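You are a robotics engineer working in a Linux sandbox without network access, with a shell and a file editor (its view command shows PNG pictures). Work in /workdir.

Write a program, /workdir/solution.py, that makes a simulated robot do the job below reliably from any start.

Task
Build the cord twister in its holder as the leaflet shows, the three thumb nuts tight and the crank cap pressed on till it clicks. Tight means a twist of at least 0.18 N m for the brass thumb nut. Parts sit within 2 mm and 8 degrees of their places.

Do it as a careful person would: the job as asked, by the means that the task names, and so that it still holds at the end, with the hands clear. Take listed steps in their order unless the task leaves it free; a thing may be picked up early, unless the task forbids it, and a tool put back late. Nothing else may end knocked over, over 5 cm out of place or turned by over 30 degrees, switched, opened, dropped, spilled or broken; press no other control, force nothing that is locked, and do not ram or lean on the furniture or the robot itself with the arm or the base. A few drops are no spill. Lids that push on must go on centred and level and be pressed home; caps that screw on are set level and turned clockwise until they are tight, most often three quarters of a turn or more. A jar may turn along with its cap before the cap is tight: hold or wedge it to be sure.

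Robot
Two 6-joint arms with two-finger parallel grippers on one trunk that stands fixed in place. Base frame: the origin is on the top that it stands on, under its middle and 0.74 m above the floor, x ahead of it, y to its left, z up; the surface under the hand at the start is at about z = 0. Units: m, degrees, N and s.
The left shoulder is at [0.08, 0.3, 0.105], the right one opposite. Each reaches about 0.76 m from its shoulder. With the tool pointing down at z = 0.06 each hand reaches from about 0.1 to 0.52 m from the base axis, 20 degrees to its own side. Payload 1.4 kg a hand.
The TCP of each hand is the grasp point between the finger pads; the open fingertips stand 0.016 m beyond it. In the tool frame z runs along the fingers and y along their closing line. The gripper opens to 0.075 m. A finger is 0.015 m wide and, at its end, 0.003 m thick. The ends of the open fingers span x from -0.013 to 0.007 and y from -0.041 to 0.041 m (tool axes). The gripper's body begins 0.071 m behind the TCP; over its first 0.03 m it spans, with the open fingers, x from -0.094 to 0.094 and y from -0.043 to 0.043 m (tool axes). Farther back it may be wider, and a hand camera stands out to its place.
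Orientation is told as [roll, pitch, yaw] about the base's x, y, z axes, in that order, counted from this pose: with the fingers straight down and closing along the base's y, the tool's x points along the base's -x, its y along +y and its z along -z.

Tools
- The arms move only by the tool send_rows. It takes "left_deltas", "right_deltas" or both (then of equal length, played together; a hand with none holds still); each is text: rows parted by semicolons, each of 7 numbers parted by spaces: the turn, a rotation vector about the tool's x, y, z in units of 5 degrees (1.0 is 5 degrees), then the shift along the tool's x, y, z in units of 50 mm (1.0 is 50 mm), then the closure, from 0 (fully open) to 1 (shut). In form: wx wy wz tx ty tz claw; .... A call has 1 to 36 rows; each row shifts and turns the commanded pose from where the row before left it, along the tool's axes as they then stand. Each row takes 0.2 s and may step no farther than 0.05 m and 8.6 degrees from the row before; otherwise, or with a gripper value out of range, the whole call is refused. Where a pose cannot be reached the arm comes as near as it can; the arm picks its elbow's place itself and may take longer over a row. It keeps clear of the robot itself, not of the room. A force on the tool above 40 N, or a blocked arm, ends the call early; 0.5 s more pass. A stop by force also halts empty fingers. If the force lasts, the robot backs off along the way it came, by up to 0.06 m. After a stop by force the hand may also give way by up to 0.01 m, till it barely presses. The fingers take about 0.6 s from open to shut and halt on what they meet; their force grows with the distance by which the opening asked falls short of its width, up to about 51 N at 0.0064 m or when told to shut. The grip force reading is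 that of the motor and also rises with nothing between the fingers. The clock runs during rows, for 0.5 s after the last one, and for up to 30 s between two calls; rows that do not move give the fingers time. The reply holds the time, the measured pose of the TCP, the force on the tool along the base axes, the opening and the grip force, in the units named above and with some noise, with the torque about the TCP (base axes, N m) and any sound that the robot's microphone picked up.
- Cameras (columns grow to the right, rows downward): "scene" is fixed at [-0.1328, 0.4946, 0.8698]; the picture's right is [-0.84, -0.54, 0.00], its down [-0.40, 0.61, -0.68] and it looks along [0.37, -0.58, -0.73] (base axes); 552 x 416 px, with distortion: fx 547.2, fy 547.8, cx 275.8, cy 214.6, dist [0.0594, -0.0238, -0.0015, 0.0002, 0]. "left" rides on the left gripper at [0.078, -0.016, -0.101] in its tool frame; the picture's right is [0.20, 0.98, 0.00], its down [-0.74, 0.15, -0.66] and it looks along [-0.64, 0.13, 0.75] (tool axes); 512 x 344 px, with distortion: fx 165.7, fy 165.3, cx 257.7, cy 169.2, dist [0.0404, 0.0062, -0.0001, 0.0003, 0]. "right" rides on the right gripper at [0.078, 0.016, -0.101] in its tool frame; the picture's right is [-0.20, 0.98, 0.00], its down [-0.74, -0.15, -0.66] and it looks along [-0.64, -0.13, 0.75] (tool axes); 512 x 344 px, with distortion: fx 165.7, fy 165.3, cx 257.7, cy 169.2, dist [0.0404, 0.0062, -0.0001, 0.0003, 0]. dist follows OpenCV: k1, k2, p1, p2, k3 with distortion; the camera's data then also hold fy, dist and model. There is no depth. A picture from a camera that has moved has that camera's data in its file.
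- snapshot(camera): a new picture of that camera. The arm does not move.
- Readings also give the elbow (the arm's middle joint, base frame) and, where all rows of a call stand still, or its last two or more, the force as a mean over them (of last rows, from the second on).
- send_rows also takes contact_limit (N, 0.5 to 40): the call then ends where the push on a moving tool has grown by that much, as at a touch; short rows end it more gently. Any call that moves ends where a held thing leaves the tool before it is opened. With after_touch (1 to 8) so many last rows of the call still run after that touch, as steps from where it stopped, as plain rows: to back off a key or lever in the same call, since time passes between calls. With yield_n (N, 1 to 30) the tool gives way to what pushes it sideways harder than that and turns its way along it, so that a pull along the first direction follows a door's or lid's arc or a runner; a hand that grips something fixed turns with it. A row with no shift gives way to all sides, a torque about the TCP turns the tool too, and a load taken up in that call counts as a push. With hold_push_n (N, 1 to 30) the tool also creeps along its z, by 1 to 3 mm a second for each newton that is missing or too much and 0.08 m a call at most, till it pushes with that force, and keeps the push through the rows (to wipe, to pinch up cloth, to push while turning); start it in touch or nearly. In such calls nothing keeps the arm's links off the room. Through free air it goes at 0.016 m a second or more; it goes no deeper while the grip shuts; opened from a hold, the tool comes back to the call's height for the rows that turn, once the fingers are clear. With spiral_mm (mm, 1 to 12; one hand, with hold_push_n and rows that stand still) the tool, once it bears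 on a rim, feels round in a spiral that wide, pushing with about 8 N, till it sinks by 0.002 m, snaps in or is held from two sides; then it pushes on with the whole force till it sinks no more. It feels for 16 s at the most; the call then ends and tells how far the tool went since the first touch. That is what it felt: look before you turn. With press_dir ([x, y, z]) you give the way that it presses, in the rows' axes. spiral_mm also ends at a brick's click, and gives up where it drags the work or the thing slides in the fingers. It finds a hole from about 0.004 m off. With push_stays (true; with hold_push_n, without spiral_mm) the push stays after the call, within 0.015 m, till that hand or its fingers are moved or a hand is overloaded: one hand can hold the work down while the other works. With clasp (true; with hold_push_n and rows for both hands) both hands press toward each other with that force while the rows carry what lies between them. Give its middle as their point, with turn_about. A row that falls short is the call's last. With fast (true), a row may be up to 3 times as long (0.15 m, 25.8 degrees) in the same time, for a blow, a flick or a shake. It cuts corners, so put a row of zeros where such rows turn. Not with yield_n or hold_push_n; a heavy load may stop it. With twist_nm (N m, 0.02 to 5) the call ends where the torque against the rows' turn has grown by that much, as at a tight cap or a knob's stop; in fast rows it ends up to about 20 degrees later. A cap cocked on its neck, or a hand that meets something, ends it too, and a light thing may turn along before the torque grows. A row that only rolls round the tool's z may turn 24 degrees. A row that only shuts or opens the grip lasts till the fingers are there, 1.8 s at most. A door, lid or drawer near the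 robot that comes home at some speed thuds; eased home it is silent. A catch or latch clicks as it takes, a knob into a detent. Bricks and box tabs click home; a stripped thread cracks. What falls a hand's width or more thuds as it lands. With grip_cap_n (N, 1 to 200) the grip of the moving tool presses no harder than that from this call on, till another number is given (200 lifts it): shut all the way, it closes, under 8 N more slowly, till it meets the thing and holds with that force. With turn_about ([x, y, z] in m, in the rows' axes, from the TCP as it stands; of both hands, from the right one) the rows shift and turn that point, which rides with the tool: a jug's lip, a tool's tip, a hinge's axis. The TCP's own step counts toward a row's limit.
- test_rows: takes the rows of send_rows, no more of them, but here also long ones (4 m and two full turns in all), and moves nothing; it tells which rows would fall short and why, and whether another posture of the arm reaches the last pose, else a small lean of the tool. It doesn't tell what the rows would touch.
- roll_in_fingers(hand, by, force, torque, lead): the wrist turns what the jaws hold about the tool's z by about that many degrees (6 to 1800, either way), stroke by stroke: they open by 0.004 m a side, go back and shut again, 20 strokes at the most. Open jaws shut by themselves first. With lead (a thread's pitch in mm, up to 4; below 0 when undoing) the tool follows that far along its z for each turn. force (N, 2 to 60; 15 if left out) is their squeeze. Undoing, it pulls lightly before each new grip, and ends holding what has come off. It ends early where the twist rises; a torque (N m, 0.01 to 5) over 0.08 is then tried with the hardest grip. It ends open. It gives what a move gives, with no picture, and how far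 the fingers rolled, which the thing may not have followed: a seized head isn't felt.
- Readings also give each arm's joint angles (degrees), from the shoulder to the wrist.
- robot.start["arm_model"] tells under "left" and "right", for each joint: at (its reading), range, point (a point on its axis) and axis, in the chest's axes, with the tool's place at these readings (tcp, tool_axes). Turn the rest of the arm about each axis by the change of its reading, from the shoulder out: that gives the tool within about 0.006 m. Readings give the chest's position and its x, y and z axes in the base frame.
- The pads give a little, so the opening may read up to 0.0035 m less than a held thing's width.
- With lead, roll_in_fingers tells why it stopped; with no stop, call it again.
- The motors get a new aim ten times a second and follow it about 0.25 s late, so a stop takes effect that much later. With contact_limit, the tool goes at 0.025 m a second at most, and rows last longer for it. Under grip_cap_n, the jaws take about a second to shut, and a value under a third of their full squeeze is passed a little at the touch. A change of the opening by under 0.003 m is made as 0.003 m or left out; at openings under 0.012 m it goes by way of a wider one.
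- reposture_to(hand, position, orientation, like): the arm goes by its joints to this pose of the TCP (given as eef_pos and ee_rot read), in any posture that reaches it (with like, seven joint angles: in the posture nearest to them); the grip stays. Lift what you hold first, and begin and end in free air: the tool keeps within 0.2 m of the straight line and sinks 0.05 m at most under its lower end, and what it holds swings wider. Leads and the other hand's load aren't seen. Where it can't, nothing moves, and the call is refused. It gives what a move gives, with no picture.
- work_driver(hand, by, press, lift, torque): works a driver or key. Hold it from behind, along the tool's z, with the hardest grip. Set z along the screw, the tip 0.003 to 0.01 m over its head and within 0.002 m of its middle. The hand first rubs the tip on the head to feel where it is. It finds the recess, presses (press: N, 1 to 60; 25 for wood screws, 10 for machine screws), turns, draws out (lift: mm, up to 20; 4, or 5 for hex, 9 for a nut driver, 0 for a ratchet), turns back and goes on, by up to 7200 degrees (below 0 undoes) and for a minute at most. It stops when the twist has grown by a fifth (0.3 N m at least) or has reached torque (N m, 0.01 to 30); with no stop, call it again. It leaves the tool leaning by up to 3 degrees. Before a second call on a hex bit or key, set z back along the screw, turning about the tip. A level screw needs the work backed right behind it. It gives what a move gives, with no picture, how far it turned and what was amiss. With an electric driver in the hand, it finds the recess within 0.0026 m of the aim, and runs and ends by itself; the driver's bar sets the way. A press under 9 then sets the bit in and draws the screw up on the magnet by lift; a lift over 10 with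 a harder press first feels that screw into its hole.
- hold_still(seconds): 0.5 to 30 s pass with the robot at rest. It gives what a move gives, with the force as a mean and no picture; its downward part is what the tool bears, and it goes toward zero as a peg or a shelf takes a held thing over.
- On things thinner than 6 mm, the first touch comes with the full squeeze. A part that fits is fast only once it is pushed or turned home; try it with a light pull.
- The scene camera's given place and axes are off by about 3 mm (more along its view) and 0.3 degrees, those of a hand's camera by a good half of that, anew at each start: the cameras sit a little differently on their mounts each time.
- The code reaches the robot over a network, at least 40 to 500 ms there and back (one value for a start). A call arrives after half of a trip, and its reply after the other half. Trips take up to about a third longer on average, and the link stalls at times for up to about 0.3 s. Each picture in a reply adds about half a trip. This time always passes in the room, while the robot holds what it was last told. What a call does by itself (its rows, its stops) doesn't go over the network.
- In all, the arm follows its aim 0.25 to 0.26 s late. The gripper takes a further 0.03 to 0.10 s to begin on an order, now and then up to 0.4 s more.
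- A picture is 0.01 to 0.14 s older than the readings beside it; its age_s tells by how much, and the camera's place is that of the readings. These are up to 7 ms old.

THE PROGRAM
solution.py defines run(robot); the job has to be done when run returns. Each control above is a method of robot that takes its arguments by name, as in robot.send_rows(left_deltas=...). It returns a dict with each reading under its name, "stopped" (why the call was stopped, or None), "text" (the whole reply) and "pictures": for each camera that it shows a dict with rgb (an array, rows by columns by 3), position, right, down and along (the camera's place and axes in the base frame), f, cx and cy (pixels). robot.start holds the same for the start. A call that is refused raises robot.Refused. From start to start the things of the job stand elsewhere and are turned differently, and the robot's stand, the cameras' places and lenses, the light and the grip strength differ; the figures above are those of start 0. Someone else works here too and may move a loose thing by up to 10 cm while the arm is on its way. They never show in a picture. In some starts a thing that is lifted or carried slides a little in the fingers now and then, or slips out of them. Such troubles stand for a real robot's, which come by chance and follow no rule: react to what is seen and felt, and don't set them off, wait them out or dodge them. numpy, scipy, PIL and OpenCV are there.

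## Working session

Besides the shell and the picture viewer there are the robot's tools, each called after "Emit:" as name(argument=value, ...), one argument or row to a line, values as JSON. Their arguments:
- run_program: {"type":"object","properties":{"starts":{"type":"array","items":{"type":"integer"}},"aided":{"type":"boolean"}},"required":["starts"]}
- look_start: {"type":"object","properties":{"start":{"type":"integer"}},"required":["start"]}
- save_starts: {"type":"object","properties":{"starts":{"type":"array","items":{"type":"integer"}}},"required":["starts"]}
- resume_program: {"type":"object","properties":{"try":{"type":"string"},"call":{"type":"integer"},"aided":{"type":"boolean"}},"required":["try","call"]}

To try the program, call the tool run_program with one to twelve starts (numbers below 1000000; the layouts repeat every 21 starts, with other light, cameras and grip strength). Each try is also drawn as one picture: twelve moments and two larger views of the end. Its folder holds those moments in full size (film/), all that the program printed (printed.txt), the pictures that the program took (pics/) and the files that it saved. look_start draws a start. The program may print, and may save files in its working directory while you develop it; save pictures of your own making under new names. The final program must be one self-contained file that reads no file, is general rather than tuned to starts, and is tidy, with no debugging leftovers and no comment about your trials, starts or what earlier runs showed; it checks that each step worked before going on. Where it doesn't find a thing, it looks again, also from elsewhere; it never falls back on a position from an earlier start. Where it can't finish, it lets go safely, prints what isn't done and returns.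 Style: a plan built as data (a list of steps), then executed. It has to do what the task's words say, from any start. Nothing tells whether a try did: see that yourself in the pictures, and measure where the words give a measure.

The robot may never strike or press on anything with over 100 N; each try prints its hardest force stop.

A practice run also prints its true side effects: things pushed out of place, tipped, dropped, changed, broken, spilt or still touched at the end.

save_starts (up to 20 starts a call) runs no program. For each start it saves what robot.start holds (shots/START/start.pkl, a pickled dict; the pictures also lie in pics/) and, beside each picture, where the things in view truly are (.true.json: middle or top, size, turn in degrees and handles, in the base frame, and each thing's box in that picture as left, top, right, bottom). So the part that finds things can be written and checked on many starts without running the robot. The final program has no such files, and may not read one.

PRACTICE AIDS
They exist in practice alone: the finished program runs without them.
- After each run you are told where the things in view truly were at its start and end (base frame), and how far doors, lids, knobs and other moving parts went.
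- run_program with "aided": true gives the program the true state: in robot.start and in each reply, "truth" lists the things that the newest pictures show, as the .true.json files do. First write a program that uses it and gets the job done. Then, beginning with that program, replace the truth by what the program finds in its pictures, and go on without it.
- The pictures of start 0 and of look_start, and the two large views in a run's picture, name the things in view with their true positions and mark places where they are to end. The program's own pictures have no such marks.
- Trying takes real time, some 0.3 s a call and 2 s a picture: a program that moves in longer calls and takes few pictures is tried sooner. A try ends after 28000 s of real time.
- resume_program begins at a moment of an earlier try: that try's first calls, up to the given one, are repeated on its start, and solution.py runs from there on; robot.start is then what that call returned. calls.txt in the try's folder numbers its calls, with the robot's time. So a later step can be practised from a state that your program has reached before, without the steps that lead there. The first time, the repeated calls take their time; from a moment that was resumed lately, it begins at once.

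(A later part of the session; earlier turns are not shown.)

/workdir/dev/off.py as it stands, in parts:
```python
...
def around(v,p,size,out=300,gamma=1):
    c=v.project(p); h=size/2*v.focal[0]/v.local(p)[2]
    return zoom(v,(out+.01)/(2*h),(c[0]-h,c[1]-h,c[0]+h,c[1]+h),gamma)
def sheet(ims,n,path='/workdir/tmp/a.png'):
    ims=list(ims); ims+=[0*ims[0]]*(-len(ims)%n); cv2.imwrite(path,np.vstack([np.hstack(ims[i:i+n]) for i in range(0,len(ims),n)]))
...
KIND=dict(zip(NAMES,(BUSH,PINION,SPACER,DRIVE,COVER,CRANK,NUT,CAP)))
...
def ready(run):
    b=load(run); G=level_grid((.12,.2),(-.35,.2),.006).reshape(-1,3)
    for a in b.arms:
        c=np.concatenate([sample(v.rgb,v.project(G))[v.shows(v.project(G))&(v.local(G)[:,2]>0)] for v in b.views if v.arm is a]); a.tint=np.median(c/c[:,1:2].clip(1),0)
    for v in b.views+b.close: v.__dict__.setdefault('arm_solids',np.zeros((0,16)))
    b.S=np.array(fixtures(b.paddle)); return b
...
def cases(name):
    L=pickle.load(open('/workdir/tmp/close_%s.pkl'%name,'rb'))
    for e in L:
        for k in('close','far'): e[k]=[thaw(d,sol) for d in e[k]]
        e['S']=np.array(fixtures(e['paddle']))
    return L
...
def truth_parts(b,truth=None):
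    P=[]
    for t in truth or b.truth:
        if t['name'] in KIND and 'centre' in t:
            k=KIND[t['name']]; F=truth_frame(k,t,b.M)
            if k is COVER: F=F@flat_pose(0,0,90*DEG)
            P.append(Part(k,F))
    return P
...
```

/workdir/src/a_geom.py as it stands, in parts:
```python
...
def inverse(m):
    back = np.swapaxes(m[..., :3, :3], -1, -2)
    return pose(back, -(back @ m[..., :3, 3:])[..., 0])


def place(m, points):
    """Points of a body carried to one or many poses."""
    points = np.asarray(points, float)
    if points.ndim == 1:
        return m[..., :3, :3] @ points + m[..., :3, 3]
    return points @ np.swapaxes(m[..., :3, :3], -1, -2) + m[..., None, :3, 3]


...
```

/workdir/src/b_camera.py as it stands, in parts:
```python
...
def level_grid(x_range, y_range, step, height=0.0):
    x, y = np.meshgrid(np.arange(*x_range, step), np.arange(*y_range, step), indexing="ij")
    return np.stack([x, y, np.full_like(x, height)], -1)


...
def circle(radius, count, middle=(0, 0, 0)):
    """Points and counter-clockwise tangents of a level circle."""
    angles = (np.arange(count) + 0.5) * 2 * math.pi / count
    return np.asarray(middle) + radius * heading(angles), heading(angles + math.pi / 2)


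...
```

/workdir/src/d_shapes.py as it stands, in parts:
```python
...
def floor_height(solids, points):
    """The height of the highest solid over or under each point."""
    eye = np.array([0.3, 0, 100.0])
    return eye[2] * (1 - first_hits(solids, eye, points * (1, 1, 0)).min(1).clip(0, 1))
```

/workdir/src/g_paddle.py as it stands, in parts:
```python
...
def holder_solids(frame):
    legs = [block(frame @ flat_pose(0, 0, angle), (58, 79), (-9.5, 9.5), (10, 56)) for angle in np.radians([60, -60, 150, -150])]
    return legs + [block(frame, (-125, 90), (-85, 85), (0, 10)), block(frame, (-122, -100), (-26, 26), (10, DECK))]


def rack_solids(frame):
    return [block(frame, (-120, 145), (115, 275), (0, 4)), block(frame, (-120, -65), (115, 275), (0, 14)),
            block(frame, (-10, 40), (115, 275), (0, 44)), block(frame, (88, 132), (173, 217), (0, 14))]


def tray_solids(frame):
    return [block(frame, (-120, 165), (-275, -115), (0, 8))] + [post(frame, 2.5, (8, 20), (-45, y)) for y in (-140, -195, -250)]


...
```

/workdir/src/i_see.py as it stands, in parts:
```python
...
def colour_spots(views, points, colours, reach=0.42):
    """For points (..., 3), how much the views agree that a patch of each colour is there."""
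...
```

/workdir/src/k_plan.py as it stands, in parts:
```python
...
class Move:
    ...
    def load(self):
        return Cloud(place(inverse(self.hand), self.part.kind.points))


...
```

View /workdir/tmp/a.png

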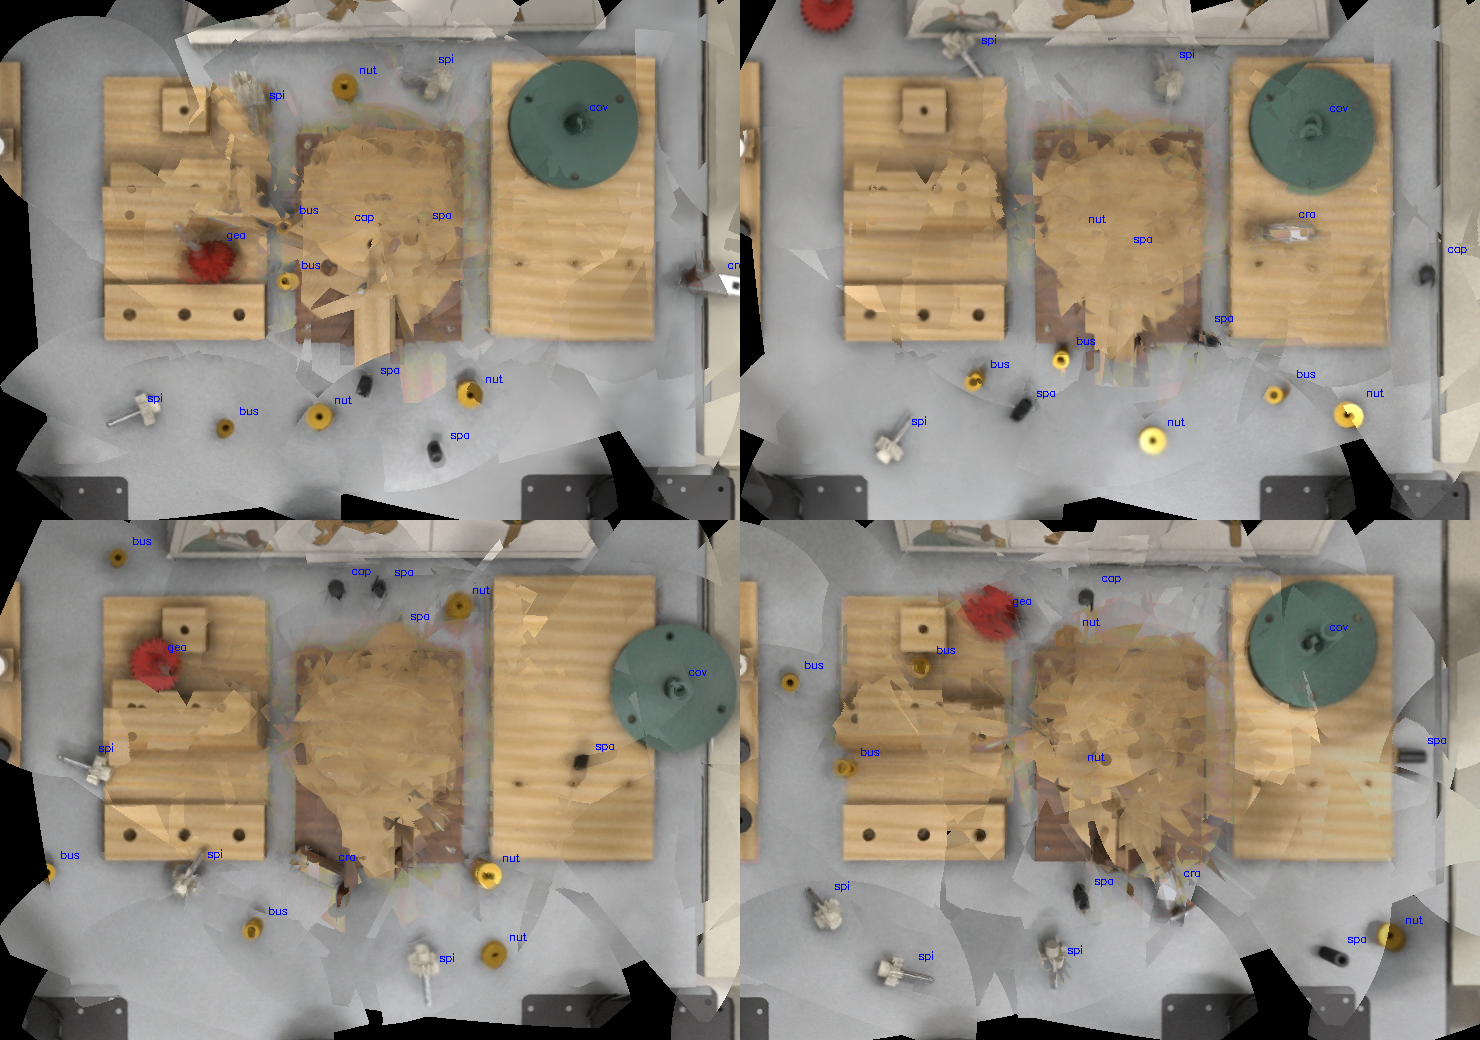

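```bash
cd /workdir; export OMP_NUM_THREADS=1 OPENBLAS_NUM_THREADS=1; cat > tmp/t36.py <<'E'
import sys;sys.path.insert(0,'dev')
from exp import *
ims=[]
for run in sys.argv[1:]:
    b=ready('runs/'+run)
    G=place(b.paddle,level_grid((-.29,.26),(-.35,.35),.003)); G[...,2]=floor_height(holder_solids(b.paddle)[4:5]+rack_solids(b.paddle)+tray_solids(b.paddle)[:1],G.reshape(-1,3)).reshape(G.shape[:2])
    V=np.nan_to_num(colour_spots(b.views,G[:,:,None]+np.array([7,14,22,32])[:,None]*MM*UP,[CREAM,BLACK,BROWN,BRASS])).max(2)[::-1,::-1]
    for c,ks in enumerate(((PINION,),(SPACER,CAP),(CRANK,),(BUSH,NUT))):
        im=cv2.resize(cv2.cvtColor((V[...,c].clip(0,1)*255).astype(np.uint8),cv2.COLOR_GRAY2BGR),None,fx=1.5,fy=1.5)
        for p in truth_parts(b):
            if p.kind in ks: q=place(inverse(b.paddle),p.heart); cv2.circle(im,(int((.35-q[1])*500),int((.26-q[0])*500)),12,(0,255,0),1)
        ims.append(im)
sheet(ims,4)
E
python tmp/t36.py 007_start6 008_start11 008_start14 007_start4
```

```text
(no output)
```

View /workdir/tmp/a.png

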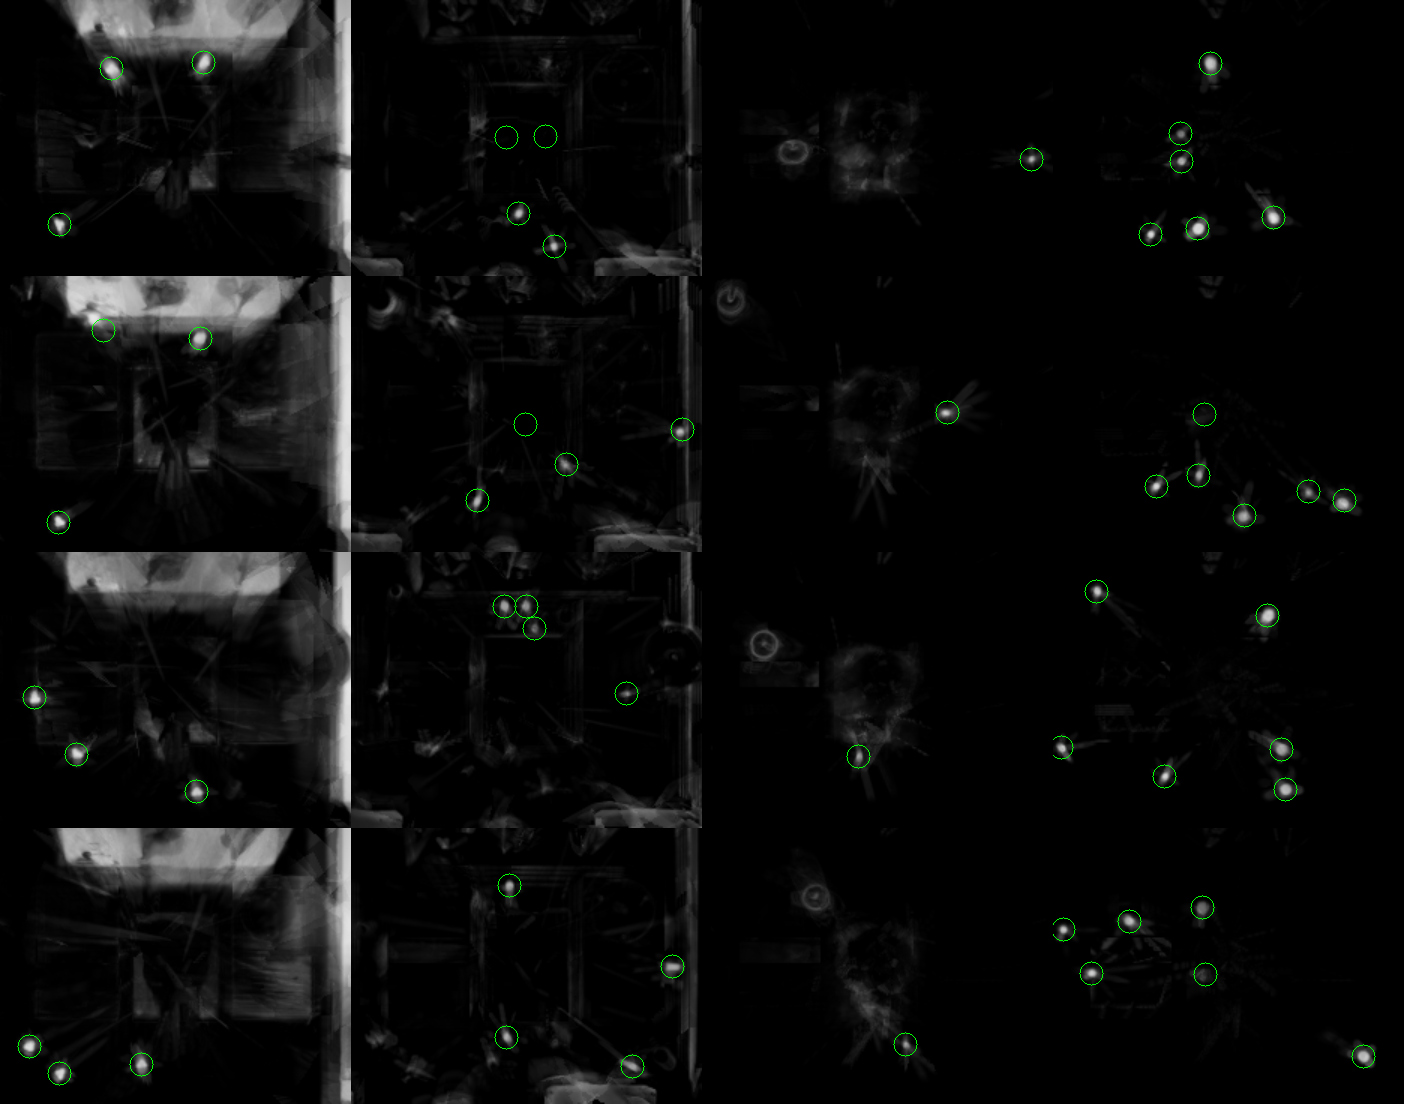

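```bash
cd /workdir; export OMP_NUM_THREADS=1 OPENBLAS_NUM_THREADS=1; cat > tmp/t37.py <<'E'
import sys;sys.path.insert(0,'dev')
from exp import *
rows=[]
for n,sel in (('cap',range(10)),('nut',range(8)),('spacer',(1,3,5,7))):
    L=cases(n)
    for i in sel:
        e=L[i]; r=[around(v,e['at'],.04,110,.6)[0] for v in e['close']]; r+=[0*r[0]]*(3-len(r)); cv2.putText(r[0],'%s %d'%(n,e['t']['tilt']),(2,12),0,.4,(0,0,255)); rows+=r
sheet(rows,12)
E
python tmp/t37.py
```

```text
(no output)
```

View /workdir/tmp/a.png

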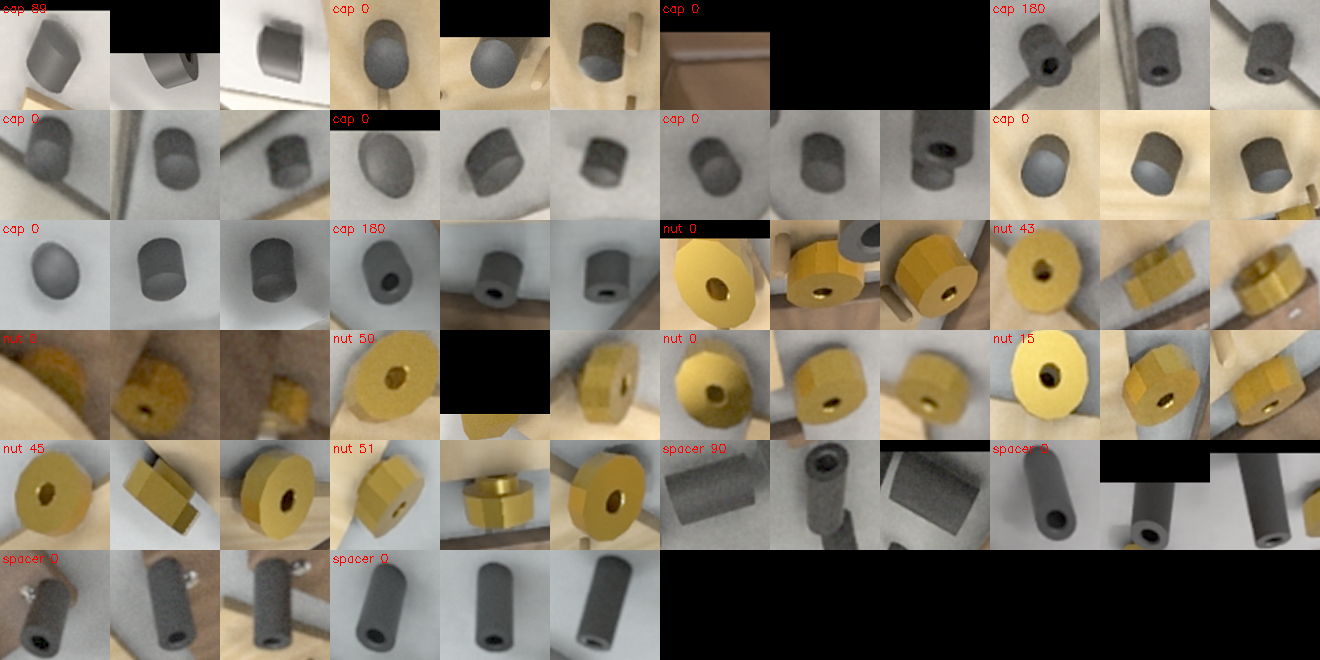

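```bash
cd /workdir; export OMP_NUM_THREADS=1 OPENBLAS_NUM_THREADS=1; ls shots; cat > tmp/t34.py <<'E'
import sys,json,glob;sys.path.insert(0,'dev')
from exp import *
for s in range(21):
    seen={}
    for f in glob.glob('shots/%d/pics/*.true.json'%s)+glob.glob('shots/%d/*.true.json'%s):
        d=json.load(open(f)); d=d if isinstance(d,list) else d.get('things',d)
        for t in d:
            if 'centre' in t: seen[(t['name'],tuple(t['centre']))]=t
    P=[t for t in seen.values() if t['name']=='twister paddle']
    if not P: continue
    y=P[0]['centre'][1]; f=lambda n:[(round(t['centre'][0]*1000-348),round((t['centre'][1]-y)*1000),t['yaw'],t['tilt']) for t in seen.values() if t['name']==n]
    L=[t for t in seen.values() if t['name'] in KIND]; miss={k.name[-6:]:k.count-sum(t['name']==n for t in L) for n,k in KIND.items()}
    under=[(t['name'][-6:],round(t['centre'][0]*1000-348),round((t['centre'][1]-y)*1000)) for t in L if np.hypot(t['centre'][0]-.348,t['centre'][1]-y)<.075]
    print(s,y,f('twister paddle'),f('cover board'),f('spindle board'),f('bridge board'),{k:v for k,v in miss.items() if v},under)
E
python tmp/t34.py | sed "s/'//g;s/\.0,/,/g"
```

```text
0
1
10
11
12
13
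14
15
16
17
18
19
2
3
4
5
6
7
8
9
3 -0.255 [(-31, 0, -90, 0)] [] [] [] {spacer: 1} []
```

```bash
cd /workdir; wc -l src/*.py dev/*.py; ls runs | tail -50 | tr '\n' ' '
```

```text
   191 src/a_geom.py
   134 src/b_camera.py
   199 src/c_calib.py
   157 src/d_shapes.py
   184 src/e_arm.py
    91 src/g_paddle.py
   141 src/h_parts.py
   234 src/i_see.py
   211 src/k_plan.py
    82 src/m_bench.py
    82 dev/ba.py
    21 dev/cam.py
    26 dev/dims.py
   129 dev/exp.py
    36 dev/fitm.py
    59 dev/har.py
    45 dev/kin.py
     8 dev/ld.py
   113 dev/off.py
    22 dev/rec.py
  2165 total
005_start29 005_start5 005_start8 006_start8 007_start0 007_start1 007_start3 007_start4 007_start6 007_start7 008_start10 008_start11 008_start12 008_start13 008_start14 008_start2 008_start3 008_start9 009_start10 009_start13 009_start2 010_start2 011_start2 012_start2 013_start2 014_start2 015_start2 016_start2 017_start2 018_start2 019_start2 020_start2 021_start2 022_start2 023_start2 024_start2 025_start2 026_start2 027_start2 028_start2 029_start2 030_start2 031_start2 032_start2 033_start2 034_start2 035_start2 036_start2 037_start2 038_start2 
```

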